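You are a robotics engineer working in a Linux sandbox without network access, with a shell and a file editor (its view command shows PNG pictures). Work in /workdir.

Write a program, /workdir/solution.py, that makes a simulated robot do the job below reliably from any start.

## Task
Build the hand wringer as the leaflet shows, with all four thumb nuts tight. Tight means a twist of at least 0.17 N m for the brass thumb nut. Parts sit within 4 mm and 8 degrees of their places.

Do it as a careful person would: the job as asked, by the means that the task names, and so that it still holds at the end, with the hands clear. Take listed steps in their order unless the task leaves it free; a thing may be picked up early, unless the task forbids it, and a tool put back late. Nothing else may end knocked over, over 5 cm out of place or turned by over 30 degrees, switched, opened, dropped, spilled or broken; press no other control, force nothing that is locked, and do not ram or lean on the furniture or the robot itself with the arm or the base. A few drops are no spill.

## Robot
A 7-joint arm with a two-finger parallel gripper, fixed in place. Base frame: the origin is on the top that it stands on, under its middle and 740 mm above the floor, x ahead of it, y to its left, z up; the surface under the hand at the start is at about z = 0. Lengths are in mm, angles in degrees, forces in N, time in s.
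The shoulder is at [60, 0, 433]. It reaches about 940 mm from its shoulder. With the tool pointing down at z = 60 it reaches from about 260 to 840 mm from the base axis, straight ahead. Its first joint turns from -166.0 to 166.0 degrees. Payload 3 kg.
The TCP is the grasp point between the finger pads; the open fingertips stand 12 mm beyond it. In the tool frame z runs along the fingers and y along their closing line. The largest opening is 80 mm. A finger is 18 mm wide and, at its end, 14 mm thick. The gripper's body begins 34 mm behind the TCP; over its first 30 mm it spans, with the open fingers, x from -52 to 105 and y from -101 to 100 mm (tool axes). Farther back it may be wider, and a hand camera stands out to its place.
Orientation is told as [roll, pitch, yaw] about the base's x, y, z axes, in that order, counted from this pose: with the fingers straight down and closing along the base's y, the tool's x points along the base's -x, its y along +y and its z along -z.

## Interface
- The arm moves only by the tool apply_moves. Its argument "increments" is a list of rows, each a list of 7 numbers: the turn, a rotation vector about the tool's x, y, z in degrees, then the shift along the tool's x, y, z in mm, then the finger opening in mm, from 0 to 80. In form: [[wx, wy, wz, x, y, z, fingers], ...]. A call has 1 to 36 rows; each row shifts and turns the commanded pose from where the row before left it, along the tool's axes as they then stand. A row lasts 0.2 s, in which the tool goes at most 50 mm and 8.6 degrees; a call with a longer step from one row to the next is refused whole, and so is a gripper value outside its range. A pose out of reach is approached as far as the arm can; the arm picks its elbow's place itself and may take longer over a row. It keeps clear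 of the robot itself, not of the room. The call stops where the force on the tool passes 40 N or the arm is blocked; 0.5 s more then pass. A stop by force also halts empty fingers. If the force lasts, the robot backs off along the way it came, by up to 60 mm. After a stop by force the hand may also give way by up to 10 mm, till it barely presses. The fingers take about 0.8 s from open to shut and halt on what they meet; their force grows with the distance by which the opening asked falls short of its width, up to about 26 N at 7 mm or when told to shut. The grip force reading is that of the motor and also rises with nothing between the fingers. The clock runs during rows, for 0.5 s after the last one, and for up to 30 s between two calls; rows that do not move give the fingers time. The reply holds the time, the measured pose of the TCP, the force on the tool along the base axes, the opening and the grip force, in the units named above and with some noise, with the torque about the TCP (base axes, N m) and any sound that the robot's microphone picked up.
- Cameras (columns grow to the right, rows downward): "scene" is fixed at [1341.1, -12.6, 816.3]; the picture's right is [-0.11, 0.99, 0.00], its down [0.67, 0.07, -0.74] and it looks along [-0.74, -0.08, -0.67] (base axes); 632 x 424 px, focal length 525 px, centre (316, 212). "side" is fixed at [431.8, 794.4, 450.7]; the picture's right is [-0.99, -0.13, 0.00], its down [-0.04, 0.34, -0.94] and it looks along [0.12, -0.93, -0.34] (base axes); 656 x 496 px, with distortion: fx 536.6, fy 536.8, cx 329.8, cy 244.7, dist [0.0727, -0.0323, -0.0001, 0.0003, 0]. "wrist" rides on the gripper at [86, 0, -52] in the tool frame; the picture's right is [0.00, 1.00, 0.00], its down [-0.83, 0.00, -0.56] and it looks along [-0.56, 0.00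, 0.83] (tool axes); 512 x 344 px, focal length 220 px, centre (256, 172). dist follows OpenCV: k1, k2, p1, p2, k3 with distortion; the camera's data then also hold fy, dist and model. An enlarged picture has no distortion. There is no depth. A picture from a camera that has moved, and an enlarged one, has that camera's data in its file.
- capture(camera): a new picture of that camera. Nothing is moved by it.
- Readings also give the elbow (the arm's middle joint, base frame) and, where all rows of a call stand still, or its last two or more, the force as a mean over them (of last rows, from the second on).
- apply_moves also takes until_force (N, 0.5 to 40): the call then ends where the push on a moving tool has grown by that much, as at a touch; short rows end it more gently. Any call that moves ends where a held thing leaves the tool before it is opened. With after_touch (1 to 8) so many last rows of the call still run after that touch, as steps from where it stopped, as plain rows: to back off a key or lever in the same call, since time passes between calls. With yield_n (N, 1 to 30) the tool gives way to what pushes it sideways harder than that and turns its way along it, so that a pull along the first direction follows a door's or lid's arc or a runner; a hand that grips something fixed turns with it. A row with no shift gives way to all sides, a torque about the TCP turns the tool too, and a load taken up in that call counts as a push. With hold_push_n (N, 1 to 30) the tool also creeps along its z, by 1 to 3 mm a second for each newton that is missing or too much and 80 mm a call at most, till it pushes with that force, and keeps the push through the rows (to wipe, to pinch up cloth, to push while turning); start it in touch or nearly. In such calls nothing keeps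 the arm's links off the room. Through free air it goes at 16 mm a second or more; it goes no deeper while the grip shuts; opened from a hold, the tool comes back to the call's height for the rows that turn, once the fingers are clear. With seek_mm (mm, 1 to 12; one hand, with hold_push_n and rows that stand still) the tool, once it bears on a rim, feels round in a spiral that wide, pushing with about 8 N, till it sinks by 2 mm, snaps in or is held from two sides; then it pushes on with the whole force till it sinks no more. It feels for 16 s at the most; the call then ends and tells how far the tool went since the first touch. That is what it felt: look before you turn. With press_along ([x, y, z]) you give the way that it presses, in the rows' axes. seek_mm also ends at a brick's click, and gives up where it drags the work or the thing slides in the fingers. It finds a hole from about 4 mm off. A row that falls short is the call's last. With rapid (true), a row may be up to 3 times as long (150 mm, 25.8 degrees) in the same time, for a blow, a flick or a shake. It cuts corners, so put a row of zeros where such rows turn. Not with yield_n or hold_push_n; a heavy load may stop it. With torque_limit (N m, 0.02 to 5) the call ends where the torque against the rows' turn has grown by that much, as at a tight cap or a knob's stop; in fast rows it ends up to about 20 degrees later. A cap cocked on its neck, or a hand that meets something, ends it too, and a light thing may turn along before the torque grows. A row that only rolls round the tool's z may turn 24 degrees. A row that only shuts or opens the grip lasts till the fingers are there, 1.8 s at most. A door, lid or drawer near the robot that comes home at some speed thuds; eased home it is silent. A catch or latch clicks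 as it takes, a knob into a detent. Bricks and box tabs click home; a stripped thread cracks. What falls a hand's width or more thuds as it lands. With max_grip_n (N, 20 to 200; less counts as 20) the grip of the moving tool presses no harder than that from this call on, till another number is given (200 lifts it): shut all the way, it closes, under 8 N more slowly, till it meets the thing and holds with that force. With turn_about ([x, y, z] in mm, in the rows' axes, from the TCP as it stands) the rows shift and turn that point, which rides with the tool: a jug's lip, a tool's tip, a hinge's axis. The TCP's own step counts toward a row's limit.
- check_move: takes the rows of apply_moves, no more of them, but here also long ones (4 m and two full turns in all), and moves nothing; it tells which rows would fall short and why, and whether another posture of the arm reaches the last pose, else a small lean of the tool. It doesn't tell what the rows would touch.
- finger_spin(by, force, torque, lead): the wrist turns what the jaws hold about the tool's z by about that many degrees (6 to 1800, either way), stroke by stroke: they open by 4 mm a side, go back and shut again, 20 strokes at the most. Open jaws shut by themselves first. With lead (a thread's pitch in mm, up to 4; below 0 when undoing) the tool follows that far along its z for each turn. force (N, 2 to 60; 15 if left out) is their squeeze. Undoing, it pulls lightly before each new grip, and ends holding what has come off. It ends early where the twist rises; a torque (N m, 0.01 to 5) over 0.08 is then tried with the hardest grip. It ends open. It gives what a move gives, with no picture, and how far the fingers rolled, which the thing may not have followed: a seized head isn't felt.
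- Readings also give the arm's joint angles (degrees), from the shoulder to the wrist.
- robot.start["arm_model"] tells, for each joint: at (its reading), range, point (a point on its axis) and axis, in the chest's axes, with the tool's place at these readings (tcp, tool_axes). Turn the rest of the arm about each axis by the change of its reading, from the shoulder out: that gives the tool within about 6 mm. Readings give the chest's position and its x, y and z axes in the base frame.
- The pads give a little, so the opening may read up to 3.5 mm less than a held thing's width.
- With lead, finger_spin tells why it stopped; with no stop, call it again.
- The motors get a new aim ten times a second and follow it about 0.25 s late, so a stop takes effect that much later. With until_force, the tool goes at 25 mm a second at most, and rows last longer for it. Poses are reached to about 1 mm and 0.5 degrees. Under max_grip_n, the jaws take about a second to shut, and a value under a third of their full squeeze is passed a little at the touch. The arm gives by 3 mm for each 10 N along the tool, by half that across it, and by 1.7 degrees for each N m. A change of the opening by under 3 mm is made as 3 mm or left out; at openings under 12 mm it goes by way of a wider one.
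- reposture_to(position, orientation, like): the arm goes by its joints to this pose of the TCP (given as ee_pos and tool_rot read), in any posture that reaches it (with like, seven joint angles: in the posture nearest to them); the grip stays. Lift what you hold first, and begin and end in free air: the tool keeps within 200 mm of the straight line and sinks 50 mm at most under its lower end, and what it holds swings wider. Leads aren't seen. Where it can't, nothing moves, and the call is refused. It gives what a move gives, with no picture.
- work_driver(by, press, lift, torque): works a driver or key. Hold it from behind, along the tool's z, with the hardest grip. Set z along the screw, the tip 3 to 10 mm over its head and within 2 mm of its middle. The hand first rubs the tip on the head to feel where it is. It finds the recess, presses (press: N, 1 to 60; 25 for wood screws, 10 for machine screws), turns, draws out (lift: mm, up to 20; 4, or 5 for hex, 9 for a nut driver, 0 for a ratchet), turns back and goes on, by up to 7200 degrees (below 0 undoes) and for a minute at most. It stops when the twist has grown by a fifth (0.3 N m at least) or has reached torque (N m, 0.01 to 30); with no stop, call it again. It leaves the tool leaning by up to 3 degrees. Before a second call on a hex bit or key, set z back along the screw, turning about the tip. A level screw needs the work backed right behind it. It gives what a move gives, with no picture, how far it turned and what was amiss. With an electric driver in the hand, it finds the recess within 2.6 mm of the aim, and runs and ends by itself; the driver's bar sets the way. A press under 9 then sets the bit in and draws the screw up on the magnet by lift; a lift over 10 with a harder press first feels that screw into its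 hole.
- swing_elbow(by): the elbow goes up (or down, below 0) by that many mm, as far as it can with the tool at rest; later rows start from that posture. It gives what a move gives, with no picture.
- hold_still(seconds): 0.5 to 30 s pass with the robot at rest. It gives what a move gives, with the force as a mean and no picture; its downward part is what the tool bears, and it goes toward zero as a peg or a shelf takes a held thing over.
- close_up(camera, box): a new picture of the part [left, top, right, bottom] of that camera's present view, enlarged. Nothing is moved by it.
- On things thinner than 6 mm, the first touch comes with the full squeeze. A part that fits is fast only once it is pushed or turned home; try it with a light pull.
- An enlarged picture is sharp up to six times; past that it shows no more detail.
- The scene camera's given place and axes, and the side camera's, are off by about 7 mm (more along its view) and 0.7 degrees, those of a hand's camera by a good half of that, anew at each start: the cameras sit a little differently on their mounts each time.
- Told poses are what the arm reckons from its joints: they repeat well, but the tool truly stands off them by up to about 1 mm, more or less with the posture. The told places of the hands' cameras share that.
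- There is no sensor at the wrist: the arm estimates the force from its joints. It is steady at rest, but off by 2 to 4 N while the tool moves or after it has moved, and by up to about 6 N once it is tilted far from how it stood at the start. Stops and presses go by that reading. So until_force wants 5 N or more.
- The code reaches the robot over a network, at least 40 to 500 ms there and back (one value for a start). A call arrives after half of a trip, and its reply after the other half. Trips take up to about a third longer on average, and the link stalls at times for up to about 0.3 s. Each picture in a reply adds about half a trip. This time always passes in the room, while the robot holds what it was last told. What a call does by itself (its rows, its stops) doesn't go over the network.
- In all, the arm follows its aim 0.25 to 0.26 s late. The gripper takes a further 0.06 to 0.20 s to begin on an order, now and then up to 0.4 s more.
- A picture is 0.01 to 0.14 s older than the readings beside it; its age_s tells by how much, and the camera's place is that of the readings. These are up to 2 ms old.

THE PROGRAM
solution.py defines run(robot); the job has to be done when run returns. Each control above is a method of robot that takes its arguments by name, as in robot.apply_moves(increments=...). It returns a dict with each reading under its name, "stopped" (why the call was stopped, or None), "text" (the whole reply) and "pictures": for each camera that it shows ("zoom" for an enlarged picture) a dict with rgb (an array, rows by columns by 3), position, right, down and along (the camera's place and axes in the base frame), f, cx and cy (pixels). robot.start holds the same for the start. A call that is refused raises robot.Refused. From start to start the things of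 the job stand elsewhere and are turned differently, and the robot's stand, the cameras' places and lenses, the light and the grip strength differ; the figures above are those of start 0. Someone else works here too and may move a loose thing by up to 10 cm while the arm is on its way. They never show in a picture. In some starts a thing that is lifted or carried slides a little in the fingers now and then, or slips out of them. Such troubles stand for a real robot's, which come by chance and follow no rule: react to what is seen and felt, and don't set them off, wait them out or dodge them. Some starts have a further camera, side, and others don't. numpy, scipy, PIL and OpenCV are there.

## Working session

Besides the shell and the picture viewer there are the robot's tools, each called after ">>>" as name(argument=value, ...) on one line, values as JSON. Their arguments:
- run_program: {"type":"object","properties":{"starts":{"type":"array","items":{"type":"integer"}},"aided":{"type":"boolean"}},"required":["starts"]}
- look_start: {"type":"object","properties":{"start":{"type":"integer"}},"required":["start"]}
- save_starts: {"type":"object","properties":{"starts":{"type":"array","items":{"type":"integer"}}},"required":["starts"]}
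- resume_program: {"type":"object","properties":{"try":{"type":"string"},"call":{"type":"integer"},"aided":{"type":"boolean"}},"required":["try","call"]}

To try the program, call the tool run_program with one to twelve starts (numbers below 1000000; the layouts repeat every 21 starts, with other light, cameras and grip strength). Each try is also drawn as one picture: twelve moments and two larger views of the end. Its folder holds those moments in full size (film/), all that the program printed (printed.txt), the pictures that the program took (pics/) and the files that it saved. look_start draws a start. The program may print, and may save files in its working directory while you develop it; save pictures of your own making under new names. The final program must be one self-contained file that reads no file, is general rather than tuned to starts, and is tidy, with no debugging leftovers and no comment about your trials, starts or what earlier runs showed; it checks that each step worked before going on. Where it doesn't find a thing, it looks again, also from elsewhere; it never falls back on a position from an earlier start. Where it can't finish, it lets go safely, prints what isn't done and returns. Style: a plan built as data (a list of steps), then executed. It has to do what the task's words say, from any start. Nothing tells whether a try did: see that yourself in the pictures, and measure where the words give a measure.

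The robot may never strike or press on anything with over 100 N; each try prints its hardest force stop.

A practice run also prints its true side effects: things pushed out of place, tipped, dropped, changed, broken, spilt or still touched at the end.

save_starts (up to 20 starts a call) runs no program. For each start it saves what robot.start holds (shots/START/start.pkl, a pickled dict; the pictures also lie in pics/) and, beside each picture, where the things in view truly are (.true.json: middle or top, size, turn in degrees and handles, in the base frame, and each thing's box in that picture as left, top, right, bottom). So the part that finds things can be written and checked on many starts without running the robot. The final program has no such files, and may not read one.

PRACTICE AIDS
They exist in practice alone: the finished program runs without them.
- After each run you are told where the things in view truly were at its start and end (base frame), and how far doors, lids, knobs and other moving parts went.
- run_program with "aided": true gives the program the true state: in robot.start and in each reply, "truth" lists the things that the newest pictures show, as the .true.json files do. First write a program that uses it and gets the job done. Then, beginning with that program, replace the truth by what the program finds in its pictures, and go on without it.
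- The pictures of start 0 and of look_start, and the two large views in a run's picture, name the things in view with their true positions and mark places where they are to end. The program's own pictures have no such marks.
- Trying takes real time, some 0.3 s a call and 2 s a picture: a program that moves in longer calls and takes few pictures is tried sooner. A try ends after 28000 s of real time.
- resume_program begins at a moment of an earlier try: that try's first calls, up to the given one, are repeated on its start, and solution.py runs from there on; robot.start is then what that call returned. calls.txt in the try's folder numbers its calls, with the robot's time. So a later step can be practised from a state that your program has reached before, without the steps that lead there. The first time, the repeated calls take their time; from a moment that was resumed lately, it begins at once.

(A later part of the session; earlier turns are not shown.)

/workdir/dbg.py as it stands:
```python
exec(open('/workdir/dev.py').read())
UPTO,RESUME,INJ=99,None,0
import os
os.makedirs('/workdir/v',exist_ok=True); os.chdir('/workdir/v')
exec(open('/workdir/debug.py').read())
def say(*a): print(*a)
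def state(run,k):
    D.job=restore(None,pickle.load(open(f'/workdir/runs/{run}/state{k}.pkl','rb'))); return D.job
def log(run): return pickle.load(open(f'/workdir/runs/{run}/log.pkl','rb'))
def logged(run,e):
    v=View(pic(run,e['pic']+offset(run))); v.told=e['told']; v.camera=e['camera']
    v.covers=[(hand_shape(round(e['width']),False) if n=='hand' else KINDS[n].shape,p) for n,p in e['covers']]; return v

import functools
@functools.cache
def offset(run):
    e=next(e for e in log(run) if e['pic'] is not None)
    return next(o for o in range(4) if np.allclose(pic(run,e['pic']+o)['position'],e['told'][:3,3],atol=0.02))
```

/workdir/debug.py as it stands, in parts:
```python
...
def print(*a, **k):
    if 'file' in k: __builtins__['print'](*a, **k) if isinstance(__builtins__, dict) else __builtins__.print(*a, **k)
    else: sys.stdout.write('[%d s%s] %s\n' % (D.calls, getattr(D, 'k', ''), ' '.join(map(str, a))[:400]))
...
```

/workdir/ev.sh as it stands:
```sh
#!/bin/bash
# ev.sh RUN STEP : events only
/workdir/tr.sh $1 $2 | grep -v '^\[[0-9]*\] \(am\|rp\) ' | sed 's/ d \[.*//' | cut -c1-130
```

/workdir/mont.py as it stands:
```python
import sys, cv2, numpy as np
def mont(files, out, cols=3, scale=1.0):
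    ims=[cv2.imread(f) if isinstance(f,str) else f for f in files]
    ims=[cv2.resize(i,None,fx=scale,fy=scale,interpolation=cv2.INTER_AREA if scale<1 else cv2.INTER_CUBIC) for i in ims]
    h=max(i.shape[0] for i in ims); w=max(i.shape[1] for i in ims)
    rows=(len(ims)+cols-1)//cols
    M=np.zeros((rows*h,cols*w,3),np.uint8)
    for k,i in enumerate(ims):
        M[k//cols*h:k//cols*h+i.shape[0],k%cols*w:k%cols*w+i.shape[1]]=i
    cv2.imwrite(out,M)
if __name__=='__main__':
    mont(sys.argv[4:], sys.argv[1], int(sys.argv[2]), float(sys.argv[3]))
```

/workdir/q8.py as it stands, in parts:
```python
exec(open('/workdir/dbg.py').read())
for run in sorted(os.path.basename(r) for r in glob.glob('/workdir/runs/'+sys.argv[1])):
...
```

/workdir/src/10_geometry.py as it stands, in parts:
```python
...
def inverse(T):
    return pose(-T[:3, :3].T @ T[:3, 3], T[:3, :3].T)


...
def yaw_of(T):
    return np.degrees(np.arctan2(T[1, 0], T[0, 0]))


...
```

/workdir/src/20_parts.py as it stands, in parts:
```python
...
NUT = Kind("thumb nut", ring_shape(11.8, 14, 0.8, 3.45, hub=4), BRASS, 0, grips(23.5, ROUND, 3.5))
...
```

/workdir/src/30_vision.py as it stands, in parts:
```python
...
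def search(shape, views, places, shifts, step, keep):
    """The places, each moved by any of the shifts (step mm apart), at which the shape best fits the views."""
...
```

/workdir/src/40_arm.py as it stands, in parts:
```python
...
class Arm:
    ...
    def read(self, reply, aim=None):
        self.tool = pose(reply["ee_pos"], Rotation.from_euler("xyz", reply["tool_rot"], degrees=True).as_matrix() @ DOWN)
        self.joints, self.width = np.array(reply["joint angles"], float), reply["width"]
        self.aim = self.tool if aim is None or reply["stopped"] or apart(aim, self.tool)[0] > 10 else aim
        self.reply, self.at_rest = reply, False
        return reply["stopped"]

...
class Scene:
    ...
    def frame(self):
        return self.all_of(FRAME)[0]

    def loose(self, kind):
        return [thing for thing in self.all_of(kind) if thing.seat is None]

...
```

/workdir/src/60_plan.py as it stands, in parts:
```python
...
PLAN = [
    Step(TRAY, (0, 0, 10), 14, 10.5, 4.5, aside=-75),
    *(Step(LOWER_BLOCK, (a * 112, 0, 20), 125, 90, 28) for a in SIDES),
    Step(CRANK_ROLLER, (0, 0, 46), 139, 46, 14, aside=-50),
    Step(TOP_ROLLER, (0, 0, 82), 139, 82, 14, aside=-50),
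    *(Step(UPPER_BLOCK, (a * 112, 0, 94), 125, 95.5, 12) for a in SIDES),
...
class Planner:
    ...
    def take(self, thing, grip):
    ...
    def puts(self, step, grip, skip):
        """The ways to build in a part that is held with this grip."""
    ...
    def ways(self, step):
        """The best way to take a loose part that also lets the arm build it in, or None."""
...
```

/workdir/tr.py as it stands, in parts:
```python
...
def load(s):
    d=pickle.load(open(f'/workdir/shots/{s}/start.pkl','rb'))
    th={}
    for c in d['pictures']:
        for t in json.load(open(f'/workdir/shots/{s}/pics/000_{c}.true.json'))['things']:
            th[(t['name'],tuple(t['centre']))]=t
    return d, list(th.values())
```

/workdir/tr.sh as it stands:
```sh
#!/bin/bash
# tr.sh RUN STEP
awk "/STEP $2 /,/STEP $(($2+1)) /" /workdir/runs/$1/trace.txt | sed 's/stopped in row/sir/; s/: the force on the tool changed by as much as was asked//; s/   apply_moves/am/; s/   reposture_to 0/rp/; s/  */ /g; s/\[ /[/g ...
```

```bash
cd /workdir; cat o1.txt | cut -c1-120 | tail -23 | tr '\n' ';'; echo; ./tr.sh 067_start127 0 | sed 's/ q \[[^]]*\]//' | cut -c1-150 | tail -26
```

```text
0 [haul 80] [haul -50] <upper block f0 p30 l0 [  74 -110]>[  60 -120]> 17s;1 <feed board f0 p0 l0 [ -73 -133]>[ -30 -135]> [haul 30] 17s;2 <drip tray f0 p42 l0 [ 384 -158]>[ -70 -198]> 17s;3 <thumb nut f0 p0 l0 [174   3]>[120 120]> <drip tray f0 p30 l0 [381 -91]>[ -71 -226]> <upper block f0 p15 l0 [173 -85]>;4 <drip tray f0 p42 l0 [ 440 -105]>[ -72 -218]> <lower block f0 p15 l0 [ 362 -130]>[ 315 -165]> [haul 10] 14s;5 <feed board f0 p0 l0 [ -56 -165]>[   0 -150]> [haul 60] [haul -30] 33s;6 <yoke f0 p30 l0 [222   5]>[210 105]> <drip tray f0 p42 l0 [338  32]>[ -89 -197]> [haul 70] [haul -40] <upper block f0 ;7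 [haul 90] [haul -70] 22s;8 <upper block f0 p0 l0 [186   0]>[225 -45]> [haul 30] 24s;9 <upper block f0 p0 l0 [177 -48]>[180 -75]> [haul 95] [haul -65] 19s;10 <drip tray f0 p30 l0 [ 399 -212]>[ -37 -215]> 7s;11 [haul 15] 22s;12 [haul 30] 22s;13 [haul 45] [haul -15] 37s;14 [haul 30] 14s;15 <drip tray f0 p42 l0 [414  66]>[ -35 -184]> <feed board f0 p0 l0 [ -28 -122]>[ 180 -195]> <lower block f0 p30 l0 [  9;16 [haul 60] [haul -50] 27s;17 <drip tray f0 p30 l0 [473 -58]>[   2 -222]> [haul 20] <upper block f0 p15 l0 [176 -63]>[180 -90]> 10s;18 <drip tray f0 p42 l0 [467 -48]>[ -33 -203]> [haul 25] [haul -30] <upper block f0 p15 l0 [273  20]>[270 -75]> 21s;19 <drip tray f0 p30 l0 [461   9]>[  43 -206]> [haul 30] 16s;20 <lower block f0 p30 l0 [ 216 -253]>[ 150 -240]> <upper block f0 p40 l0 [ 210 -176]>[ 165 -180]> <rubber buffer f0 p40;cases 0 failed 0;
[78] am 1 t123 [131.9 322.1 19. ] [0.2 19.9 97.4] F [-0.4 0.6 0.1] w 55.0 g 44.5 
[79] am 7 25 t125 [131.6 321.6 49.2] [0.2 19.9 97.4] F [-1.1 1.7 -2.7] w 55.0 g 43.7 
[80] am 12 t128 [131.1 320.4 215.4] [0.3 19.9 97.5] F [-0.4 0. -0.9] w 55.0 g 44.2 
[81] rp t131 [523.9 207.1 214.9] [-0.2 20.1 -1.6] F [-1.8 1.1 -0.2] w 55.0 g 43.7 
[82] am 3 t132 [523.3 207.4 183.8] [-0.1 20.1 -1.6] F [0.2 0.5 -0.1] w 55.0 g 43.8 
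[83] am 6 t134 [524.8 282.8 183.5] [-0.1 20.2 -1.5] F [-0.7 -0.5 0. ] w 55.0 g 44.3 
[85] fit 57 drip tray pic 37 score 0.75 at [523.72 282.89 165.2 ] yaw 178.5 d [0.96 -0.72 0.74] [-0.24 -0.25 -0.03] 0.1s
[85] fit 58 drip tray pic 37 score 0.78 at [523.78 282.73 166.26] yaw 178.3 d [0.9 -0.56 1.81] [-0.33 0.71 -0.18] 0.2s
[85] fit 59 drip tray pic 37 score 0.80 at [523.78 282.81 166.11] yaw 178.4 d [0.01 -0.08 -0.16] [-0.03 -0.16 0.06] 0.1s
[86] fit 60 frame pic 38 score 0.65 at [523.16 207.25 0. ] yaw 178.4 d [0.15 0.12 0. ] [-0.06 0.01 -0.02] 1.1s
[87] am 8 t138 [523.1 206.7 181.5] [-0.5 19.8 -1.7] F [0.7 1.9 0.1] w 55.0 g 43.5 
[88] am 29 10.0 t145 [521.3 206.3 40. ] [-0.5 19.8 -1.7] F [1. -0.5 -0.4] w 55.0 g 43.7 
[90] fit 61 drip tray pic 39 score 0.76 at [520.28 207. 21.66] yaw 178.7 d [0.68 -0.17 0.53] [-0.03 -0.5 0.2 ] 0.1s
[90] fit 62 drip tray pic 39 score 0.79 at [520.41 206.7 22.79] yaw 178.4 d [0.54 0.13 1.66] [0.18 0.38 -0.05] 0.2s
[90] fit 63 drip tray pic 39 score 0.80 at [520.43 206.66 22.89] yaw 178.4 d [-0.01 0.04 0.1 ] [0.11 0.09 -0.02] 0.2s
[91] fit 64 frame pic 40 score 0.72 at [523.13 207.21 0.36] yaw 178.5 d [0.03 0.05 0.36] [-0.06 0. 0.02] 1.1s
[92] am 1 t148 [521.9 205.9 36.4] [-0.2 19.4 -1.6] F [-1.1 0.7 0.9] w 55.0 g 44.0 
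[93] am 7 12 t150 [522.6 205.9 32. ] [0. 20.2 -1.5] F [-0.9 0.1 5.6] w 55.0 g 43.8 
[94] am 1 t152 [522.3 205.7 31.8] [0. 20.3 -1.5] F [-0.1 0.3 1.8] w 61.1 g 0.1 
[95] am 6 15 t153 [521.1 205.2 56.8] [0. 20.3 -1.6] F [-0.1 -1. 0.7] w 61.1 g 0.1 
[96] am 10 t156 [519. 204.3 200.5] [0. 20.3 -1.5] F [-0.6 0.4 0.2] w 61.1 g 0.0 
[97] rp t157 [529.7 207.2 171.3] [0.3 20. -5.7] F [-0.8 -0.8 0. ] w 61.1 g 0.1 
[99] fit 65 frame pic 41 score 0.71 at [523.45 207.55 0.58] yaw 178.5 d [-0.32 -0.35 0.58] [-0.07 0.02 0.02] 0.2s
[100] fit 66 drip tray pic 42 score 0.91 at [520.86 207.1 14.11] yaw 178.5 d [2.58 0.51 -0.47] [-0.02 -1.79 0.03] 0.4s
[100] inspect drip tray [0.91 2.7 1.79]
[100] STEP 1 lower block at (-112, 0) real 266
```

```bash
cd /workdir; ./tr.sh 067_start133 14 | sed 's/ q \[[^]]*\]//' | cut -c1-150 | head -42; ./ev.sh 067_start133 14 | grep -v ' fit ' | head -20
```

```text
[741] STEP 14 thumb nut at (112, 25) real 1240
[742] am 1 t1284 [633.9 -322.3 209.4] [-0.1 19.9 58.7] F [-0.7 -0.1 -2.2] w 36.7 g 0.0 
[743] rp t1287 [355.9 -178.1 215.3] [0.2 -0.1 14.9] F [0.1 0.3 -1.9] w 36.7 g 0.0 
[744] am 12 t1290 [356.2 -178.2 80.2] [0.2 0. 14.9] F [-0.9 1.2 -0.5] w 36.7 g 0.0 
[746] fit 217 thumb nut pic 189 score 0.90 at [356.69 -178.08 0.77] yaw -0.0 d [0.24 0.09 0.77] [0.03 -0.02 -0.01] 0.1s
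[747] am 3 t1292 [357. -177.8 54.5] [0.2 0. 14.9] F [-0.7 0.9 -1.7] w 36.7 g 0.0 
[748] am 8 10.0 t1295 [356.9 -178.4 26. ] [0.2 -0.1 15. ] F [-0.6 -0.3 -0.7] w 36.7 g 0.0 sir 8 
[749] am 3 10.0 t1296 [356.7 -178. 25.7] [-0.3 -0.4 15. ] F [-2.5 1.6 0.2] w 36.7 g 0.0 sir 3 
[749] SETBACK something is in the way of the jaws at the thumb nut
[750] am 6 15 t1298 [357. -177.9 50.2] [-0.3 -0.2 15. ] F [-0.8 0.8 -1.2] w 36.7 g 0.0 
[751] am 11 t1301 [358.6 -178.5 214.1] [0. 0.3 15. ] F [-0.6 1.4 -2.2] w 36.7 g 0.1 
[752] rp t1302 [315.3 -150. 268.5] [0. 20.1 33.3] F [-0.5 1.4 -2.9] w 36.7 g 0.0 
[755] fit 218 thumb nut pic 191 score 0.89 at [356.49 -178.34 0.43] yaw -0.0 d [-0.2 -0.26 0.43] [-0. -0.02 -0.01] 0.1s
[756] am 1 t1305 [315.4 -150. 268.7] [0.1 20.1 33.2] F [-0.5 1.3 -2.7] w 36.7 g 0.1 
[757] rp t1307 [356.9 -178.7 215.6] [0. -0.1 15. ] F [-1. 0.5 -1.7] w 36.7 g 0.1 
[758] am 12 t1310 [356.4 -178.4 80.5] [0. 0. 15.1] F [-1.9 0.4 -1.6] w 36.7 g 0.1 
[760] fit 219 thumb nut pic 192 score 0.89 at [356.32 -177.98 0.63] yaw -0.0 d [-0.17 0.37 0.63] [0.04 -0. -0.01] 0.1s
[761] am 3 t1312 [356.6 -178.3 54.6] [0. -0.1 15.1] F [-0.7 0.5 -1.4] w 36.7 g 0.1 
[762] am 8 10.0 t1314 [356.3 -177.6 25.5] [0. -0.3 15.2] F [-1.4 2.2 -0.5] w 36.7 g 0.0 sir 8 
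[763] am 3 10.0 t1315 [356.7 -177.9 25.8] [0. -0.3 15.1] F [-0.1 2.2 0.9] w 36.7 g 0.1 sir 3 
[763] SETBACK something is in the way of the jaws at the thumb nut
[764] am 5 15 t1317 [356.3 -178.1 49.5] [0.1 0. 15. ] F [-1.6 0.6 -2. ] w 36.7 g 0.1 
[765] am 11 t1320 [357. -177.5 213.6] [-0.1 0.4 15. ] F [-0.8 0.1 -0.3] w 36.7 g 0.2 
[766] rp t1321 [314.8 -150. 268.7] [0. 19.9 33.3] F [0.6 0.4 -2.1] w 36.7 g 0.1 
[769] fit 220 thumb nut pic 194 score 0.89 at [356.41 -178.11 0.44] yaw -0.0 d [0.1 -0.13 0.44] [-0.01 -0.02 -0.01] 0.2s
[770] am 1 t1324 [314.9 -150. 268.5] [0.1 20. 33.3] F [0.3 0.6 -2.2] w 36.7 g 0.0 
[771] rp t1326 [356.9 -178.3 214.9] [0.1 -0.1 15. ] F [-0.5 0.4 -0.6] w 36.7 g 0.0 
[772] am 12 t1329 [355.8 -177.8 80.9] [0.1 -0.1 15. ] F [-0.8 1.5 -1.5] w 36.7 g 0.0 
[774] fit 221 thumb nut pic 195 score 0.90 at [356.47 -178.4 0.86] yaw -0.1 d [0.06 -0.29 0.86] [0.03 -0.01 -0.01] 0.1s
[775] am 3 t1331 [356.5 -178.5 54.7] [0.1 -0.1 15. ] F [-0.8 -0.3 -1. ] w 36.7 g 0.2 
[776] am 8 10.0 t1333 [357. -178.2 25.7] [0. -0.6 15.4] F [-1. 2. 2.] w 36.7 g 0.0 sir 8 
[777] am 3 10.0 t1334 [356.7 -178. 25.6] [-0.3 -0.5 15. ] F [-1.5 1.2 2. ] w 36.7 g 0.0 sir 3 
[777] SETBACK something is in the way of the jaws at the thumb nut
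[778] am 6 15 t1336 [356.1 -178.2 50.6] [-0.2 0.3 14.5] F [-1.6 1.6 -0.8] w 36.7 g 0.1 
[779] am 11 t1339 [358.3 -177.9 214.1] [-0.1 1.2 14.5] F [-2.1 0.5 -2.4] w 36.7 g 0.0 
[780] rp t1341 [314.8 -149.8 269.2] [-0.3 20.1 33. ] F [-1.3 2.3 -1.7] w 36.7 g 0.2 
[783] fit 222 thumb nut pic 197 score 0.91 at [356.38 -178.33 0.41] yaw -0.1 d [-0.1 0.08 0.41] [0. -0.02 -0.01] 0.1s
[784] am 1 t1344 [314.9 -149.7 269. ] [-0.2 20.1 33. ] F [-1.3 2.1 -1.6] w 36.7 g 0.1 
[785] rp t1345 [356.5 -179. 214.8] [0.1 0.1 14.7] F [-1.4 1.8 -1.6] w 36.7 g 0.0 
[786] am 12 t1348 [356.4 -178.4 80.8] [0.1 0.1 14.8] F [-0.8 1. -0.9] w 36.7 g 0.0 
[788] fit 223 thumb nut pic 198 score 0.89 at [356.46 -178.15 0.77] yaw -0.1 d [0.09 0.18 0.77] [0.03 0. -0.01] 0.1s
[789] am 3 t1350 [356.6 -178.3 54.7] [0.1 0.1 14.8] F [-2.4 1.1 0.5] w 36.7 g 0.0 
[741] STEP 14 thumb nut at (112, 25) real 1240
[749] SETBACK something is in the way of the jaws at the thumb nut
[763] SETBACK something is in the way of the jaws at the thumb nut
[777] SETBACK something is in the way of the jaws at the thumb nut
[791] SETBACK something is in the way of the jaws at the thumb nut
[805] SETBACK something is in the way of the jaws at the thumb nut
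[819] SETBACK something is in the way of the jaws at the thumb nut
[833] SETBACK something is in the way of the jaws at the thumb nut
[847] SETBACK something is in the way of the jaws at the thumb nut
[881] inspect thumb nut [0.75 0.14 0.61]
[901] twist True -0.2 -0.02 g 43.3
[910] inspect thumb nut [0.81 0.11 0.19]
[910] STEP 15 feed board at (0, 54) real 1478
```

```bash
cd /workdir; python3 - <<'E'
import re,glob,collections,numpy as np
S=collections.defaultdict(list); K=collections.Counter(); N=collections.Counter()
for f in sorted(glob.glob('/workdir/runs/05[2-5]_*/trace.txt')+glob.glob('/workdir/runs/06[27]_*/trace.txt')):
    step=None
    for l in open(f):
        m=re.search(r'STEP \d+ (.*) at',l)
        if m: step=m[1]; N[step]+=1
        if re.search(r'apply_moves 5  t',l) and re.search('sank|felt|sink|held from|gave up|snap',l): K[step]+=1
        m=re.search(r'\[(\d+)\] inspect (.*) \[\s*(\S+)\s+(\S+)\s+([^\s\]]+)',l)
        if m and float(m[3])>0.55 and float(m[4])<3.5 and float(m[5])<7: S[m[2]].append((float(m[4]),float(m[5]),f[14:17]+'/'+f[23:-10]))
for k,v in S.items():
    a=np.array([x[:2] for x in v]); print(k,len(v),'seeks',K[k],'/',N[k],'d',np.percentile(a[:,0],[50,90]).round(1),[(x[0],x[2]) for x in sorted(v)[-3:]],'a',np.percentile(a[:,1],[50,90]).round(1),[(x[1],x[2]) for x in sorted(v,key=lambda x:x[1])[-3:]])
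E
python3 - <<'E'
import pickle
for c,T in pickle.load(open('/workdir/runs/067_start133/truths.pkl','rb')):
    if c in (746,755): print(c,[(t['name'],t['centre']) for t in T if 'nut' in t['name'] or 'frame' in t['name']])
E
python3 mont.py v/m.png 2 1 runs/067_start133/fits/217.jpg runs/067_start133/fits/218.jpg; ./tr.sh 067_start133 14 | sed 's/ q \[[^]]*\]//' | cut -c1-150 | awk -F'[][]' '$2>=853 && $2<=863'
```

```text
drip tray 39 seeks 0 / 40 d [0.6 1. ] [(1.25, '067/131'), (2.53, '055/110'), (2.7, '067/127')] a [0.6 0.9] [(1.32, '062/122'), (1.79, '067/127'), (1.9, '055/110')]
lower block 72 seeks 5 / 72 d [0.5 0.9] [(1.73, '067/130'), (1.89, '062/112'), (2.12, '067/135')] a [1.5 2.2] [(2.76, '067/133'), (2.96, '067/131'), (3.3, '067/124')]
crank roller 35 seeks 6 / 36 d [0.6 0.8] [(0.86, '055/105'), (1.09, '067/134'), (1.16, '062/121')] a [0.6 1. ] [(1.05, '067/128'), (1.15, '055/105'), (1.65, '055/101')]
top roller 35 seeks 3 / 35 d [0.6 1.1] [(1.34, '062/116'), (1.39, '055/107'), (1.39, '067/128')] a [0.4 0.8] [(0.94, '055/107'), (0.94, '067/134'), (0.97, '067/128')]
upper block 68 seeks 1 / 70 d [0.5 1. ] [(1.47, '055/109'), (1.75, '067/134'), (2.12, '067/130')] a [0.9 2.5] [(3.39, '055/110'), (3.39, '062/118'), (3.77, '055/104')]
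rubber buffer 68 seeks 6 / 68 d [0.7 1. ] [(1.07, '062/118'), (1.1, '055/108'), (1.11, '067/126')] a [0.7 1.4] [(1.65, '067/129'), (1.84, '062/118'), (4.17, '062/118')]
yoke 68 seeks 4 / 68 d [0.8 1.1] [(1.22, '067/131'), (1.28, '067/130'), (1.28, '055/107')] a [1.  1.7] [(1.83, '062/122'), (1.96, '055/100'), (2.3, '062/118')]
thumb nut 268 seeks 4 / 136 d [0.2 0.4] [(0.55, '062/114'), (0.59, '055/108'), (0.66, '055/109')] a [0.5 1.1] [(1.91, '055/107'), (1.92, '055/109'), (2.9, '055/107')]
feed board 64 seeks 3 / 64 d [0.5 0.9] [(1.25, '055/111'), (1.41, '055/107'), (2.21, '055/109')] a [1.7 2.6] [(2.85, '055/111'), (2.91, '055/109'), (2.99, '055/101')]
746 [('wringer frame', [541.0, -265.0, 75.0]), ('brass thumb nut', [358.0, -179.0, 7.0]), ('brass thumb nut', [623.0, -345.0, 142.0])]
755 [('wringer frame', [541.0, -265.0, 75.0]), ('brass thumb nut', [358.0, -179.0, 7.0]), ('brass thumb nut', [623.0, -345.0, 142.0])]
[853] fit 232 thumb nut pic 212 score 0.91 at [356.3 -177.92 0.44] yaw -0.1 d [-0.34 0.26 0.44] [-0. -0.02 -0.01] 0.1s
[854] am 1 t1439 [314.9 -150.5 268.8] [0. 19.8 33.2] F [-1.8 1.1 -3.5] w 36.7 g 0.1 
[855] rp t1441 [356. -178. 80.7] [-0.1 -0.1 -30.2] F [-1.2 -1.5 -1.6] w 36.7 g 0.1 
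[857] fit 233 thumb nut pic 213 score 0.83 at [356.59 -178.05 0.64] yaw -0.1 d [0.29 -0.12 0.64] [-0.05 -0.02 -0.01] 0.0s
[858] am 3 t1444 [356.2 -178.1 54.7] [-0.2 -0.1 -30.1] F [-0.8 0.3 -0.8] w 36.7 g 0.2 
[859] am 8 10.0 t1446 [356.4 -178.4 15.6] [-0.1 -0.1 -30.1] F [-2.6 -0.5 -1.6] w 36.7 g 0.0 
[860] am 1 t1447 [356.3 -178.4 15.6] [-0.1 -0.1 -30.1] F [-2.7 -0.7 -1.2] w 22.4 g 43.1 
[861] am 7 25 t1449 [356.4 -178.2 45.7] [-0.2 -0.1 -30.1] F [-2.1 0.4 -1.8] w 22.4 g 43.4 
[862] am 12 t1452 [356.1 -178.1 215.3] [-0.2 -0.1 -30.1] F [-1.7 0.8 -2.6] w 22.4 g 43.0 
[863] rp t1453 [431.6 -226.6 181. ] [0. 0.1 -31.4] F [-1.5 0.6 -3. ] w 22.4 g 42.8 
```

View /workdir/v/m.png

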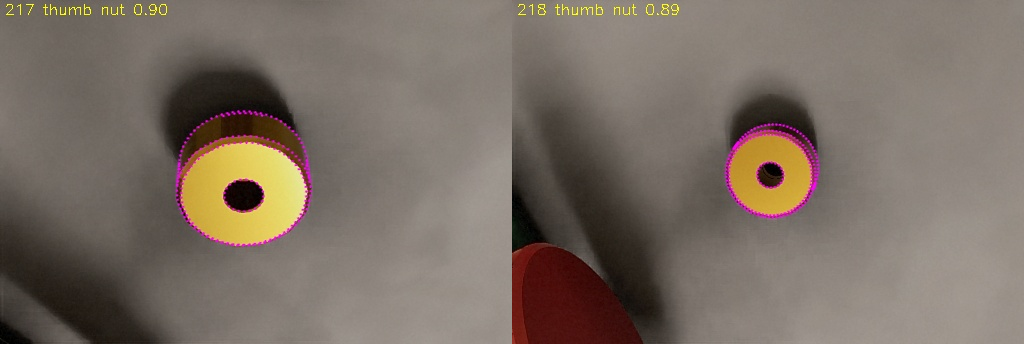

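```bash
cd /workdir; ls runs/067_start133/film | tail -4; python3 - <<'E'
import pickle
T=pickle.load(open('/workdir/runs/067_start133/truths.pkl','rb'))
last=None
for c,L in T:
    for t in L:
        if t['name']=='crank roller':
            s=str({k:v for k,v in t.items() if k not in('box','name')})
            if s!=last and (c<340 or c>900): print(c,s[:230])
            last=s
E
```

```text
08_885s.png
09_1099s.png
10_1356s.png
11_1652s.png
4 {'centre': [763.0, -509.0, 40.0], 'size': [295.0, 72.0, 72.0], 'yaw': -128.0, 'tilt': 0, 'foot_top_z': [4.0, 76.0]}
161 {'centre': [693.0, -456.0, 40.0], 'size': [295.0, 72.0, 72.0], 'yaw': -128.0, 'tilt': 0, 'foot_top_z': [4.0, 76.0]}
170 {'centre': [650.0, -362.0, 56.0], 'size': [295.0, 72.0, 72.0], 'yaw': 30.0, 'tilt': 132, 'foot_top_z': [-37.0, 148.0]}
290 {'centre': [624.0, -378.0, 50.0], 'size': [295.0, 72.0, 72.0], 'yaw': 32.0, 'tilt': 134, 'foot_top_z': [-37.0, 137.0]}
313 {'centre': [544.0, -209.0, 200.0], 'size': [295.0, 72.0, 72.0], 'yaw': 148.0, 'tilt': 136, 'foot_top_z': [148.0, 251.0]}
318 {'centre': [516.0, -249.0, 146.0], 'size': [295.0, 72.0, 72.0], 'yaw': 148.0, 'tilt': 136, 'foot_top_z': [94.0, 197.0]}
319 {'centre': [516.0, -250.0, 146.0], 'size': [295.0, 72.0, 72.0], 'yaw': 148.0, 'tilt': 136, 'foot_top_z': [94.0, 197.0]}
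328 {'centre': [517.0, -250.0, 46.0], 'size': [295.0, 72.0, 72.0], 'yaw': 149.0, 'tilt': 135, 'foot_top_z': [-5.0, 97.0]}
909 {'centre': [516.0, -251.0, 46.0], 'size': [295.0, 72.0, 72.0], 'yaw': 149.0, 'tilt': 135, 'foot_top_z': [-5.0, 97.0]}
```

```bash
cd /workdir; ./ev.sh 067_start133 3 | grep -v ' fit ' | head; grep -h "pic 19[01] \|pic 189 " runs/067_start133/trace.txt | cut -c1-60; ls runs/067_start133/pics | sed -n '380,392p'
```

```text
[145] STEP 3 crank roller at (0, 0) real 292
[167] SETBACK the crank roller has slipped out of the jaws
[179] examine 79 crank roller 3 score 0.35 [627.9 -380.1 52. ] up [0.23 0.01 0.97] 7s
[179] truth crank roller [650.0, -362.0, 56.0] tilt 132
[179] truth top roller [679.0, -412.0, 40.0] tilt 0
[179] truth lower block [636.0, -323.0, 27.0] tilt 0
[188] examine 80 crank roller 3 score 0.10 [713.4 -243.7 71.2] up [-0.2 0. 0.98] 6s
[188] truth feed board [742.0, -135.0, 5.0] tilt 0
[188] truth feed board [719.0, -233.0, 5.0] tilt 0
[197] examine 81 crank roller 3 score 0.25 [462.6 -377.7 36.5] up [-0.01 0. 1. ] 4s
[746] fit 217 thumb nut pic 189 score 0.90 at [ 356.69 -178.
[755] fit 218 thumb nut pic 191 score 0.89 at [ 356.49 -178.
743_zoom.png
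748_zoom.json
748_zoom.png
756_zoom.json
756_zoom.png
757_zoom.json
757_zoom.png
761_zoom.json
761_zoom.png
762_zoom.json
762_zoom.png
771_zoom.json
771_zoom.png
```

```bash
cd /workdir; export OMP_NUM_THREADS=1 OPENBLAS_NUM_THREADS=1; cat > q7.py <<'E'
exec(open('/workdir/dbg.py').read())
job=state('067_start133',14); sc=job.scene; F=sc.frame.place; P=job.planner
t=sc.loose(NUT)[0]; print((inverse(F)@t.place)[:3,3])
for g in NUT.grips:
    k=P.take(t,g)
    if k: print(g.pitch, round(yaw_of(t.place@g.tool)), round(k.cost), k.joints.round(), len(list(P.puts(PLAN[14],g,[t]))))
for i in range(4):
    k=P.ways(PLAN[14]); print(i,k.grip.pitch,yaw_of(t.place@k.grip.tool),k.cost); P.failed.append(t.place@k.grip.tool)
E
python3 q7.py | cut -c9-
```

```text
[201.09  22.47  -0.32]
0 -165 5 [-31.  27.   0. 159.  -0.  -6. -46.] 21
0 0 -165.02130282061682 5.796490799905538
1 0 -165.02130282061682 50.796490799905534
2 0 -165.02130282061682 95.79649079990554
3 0 -165.02130282061682 140.79649079990554
```

```bash
cd /workdir; ls; wc -l src/*.py; cat mk.sh; cat ev.sh; cat tr.sh
```

```text
__pycache__
ba1.py
c1.py
c2.py
dbg.py
debug.py
dev.py
e1.py
e2.py
e3.py
e4.py
e5.py
e6.py
e7.py
e8.py
e9.py
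ed.py
ev.sh
f1.py
f2.py
f3.py
f4.py
f5.py
f6.py
f7.py
f8.py
geo.py
grid.py
kin.py
leaf.pkl
lib0.py
mk.sh
mkp.sh
mont.py
n1.py
n2.py
o1.txt
o2.txt
pics
probe.py
q1.py
q2.py
q3.py
q4.py
q5.py
q6.py
q7.py
q8.py
runs
s1.py
shots
showlog.py
sl.py
solution.py
src
src_bak1
src_bak10
src_bak11
src_bak12
src_bak2
src_bak3
src_bak4
src_bak5
src_bak6
src_bak7
src_bak8
src_bak9
start0
t1.py
t2.py
t3.py
t4.py
t5.py
t6.py
t7.py
t8.py
t9.py
t_v.py
tmp_run.py
tr.py
tr.sh
v
x1.py
   254 src/10_geometry.py
   314 src/20_parts.py
   235 src/30_vision.py
   307 src/40_arm.py
   346 src/50_eyes.py
   340 src/60_plan.py
   548 src/70_job.py
  2344 total
#!/bin/bash
# mk.sh UPTO [try k]
cd /workdir
if [ -n "$2" ]; then R="('$2', $3)"; python3 -c "import pickle;print('resume at call',pickle.load(open('runs/$2/state$3.pkl','rb'))['calls'])"; else R=None; fi
(cat src/*.py; echo; echo "UPTO, RESUME, INJ = $1, $R, ${INJ:-0}"; cat debug.py) > solution.py
python3 -m py_compile solution.py
#!/bin/bash
# ev.sh RUN STEP : events only
/workdir/tr.sh $1 $2 | grep -v '^\[[0-9]*\] \(am\|rp\) ' | sed 's/ d \[.*//' | cut -c1-130
#!/bin/bash
# tr.sh RUN STEP
awk "/STEP $2 /,/STEP $(($2+1)) /" /workdir/runs/$1/trace.txt | sed 's/stopped in row/sir/; s/: the force on the tool changed by as much as was asked//; s/   apply_moves/am/; s/   reposture_to 0/rp/; s/  */ /g; s/\[ /[/g' | cut -c1-175
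```

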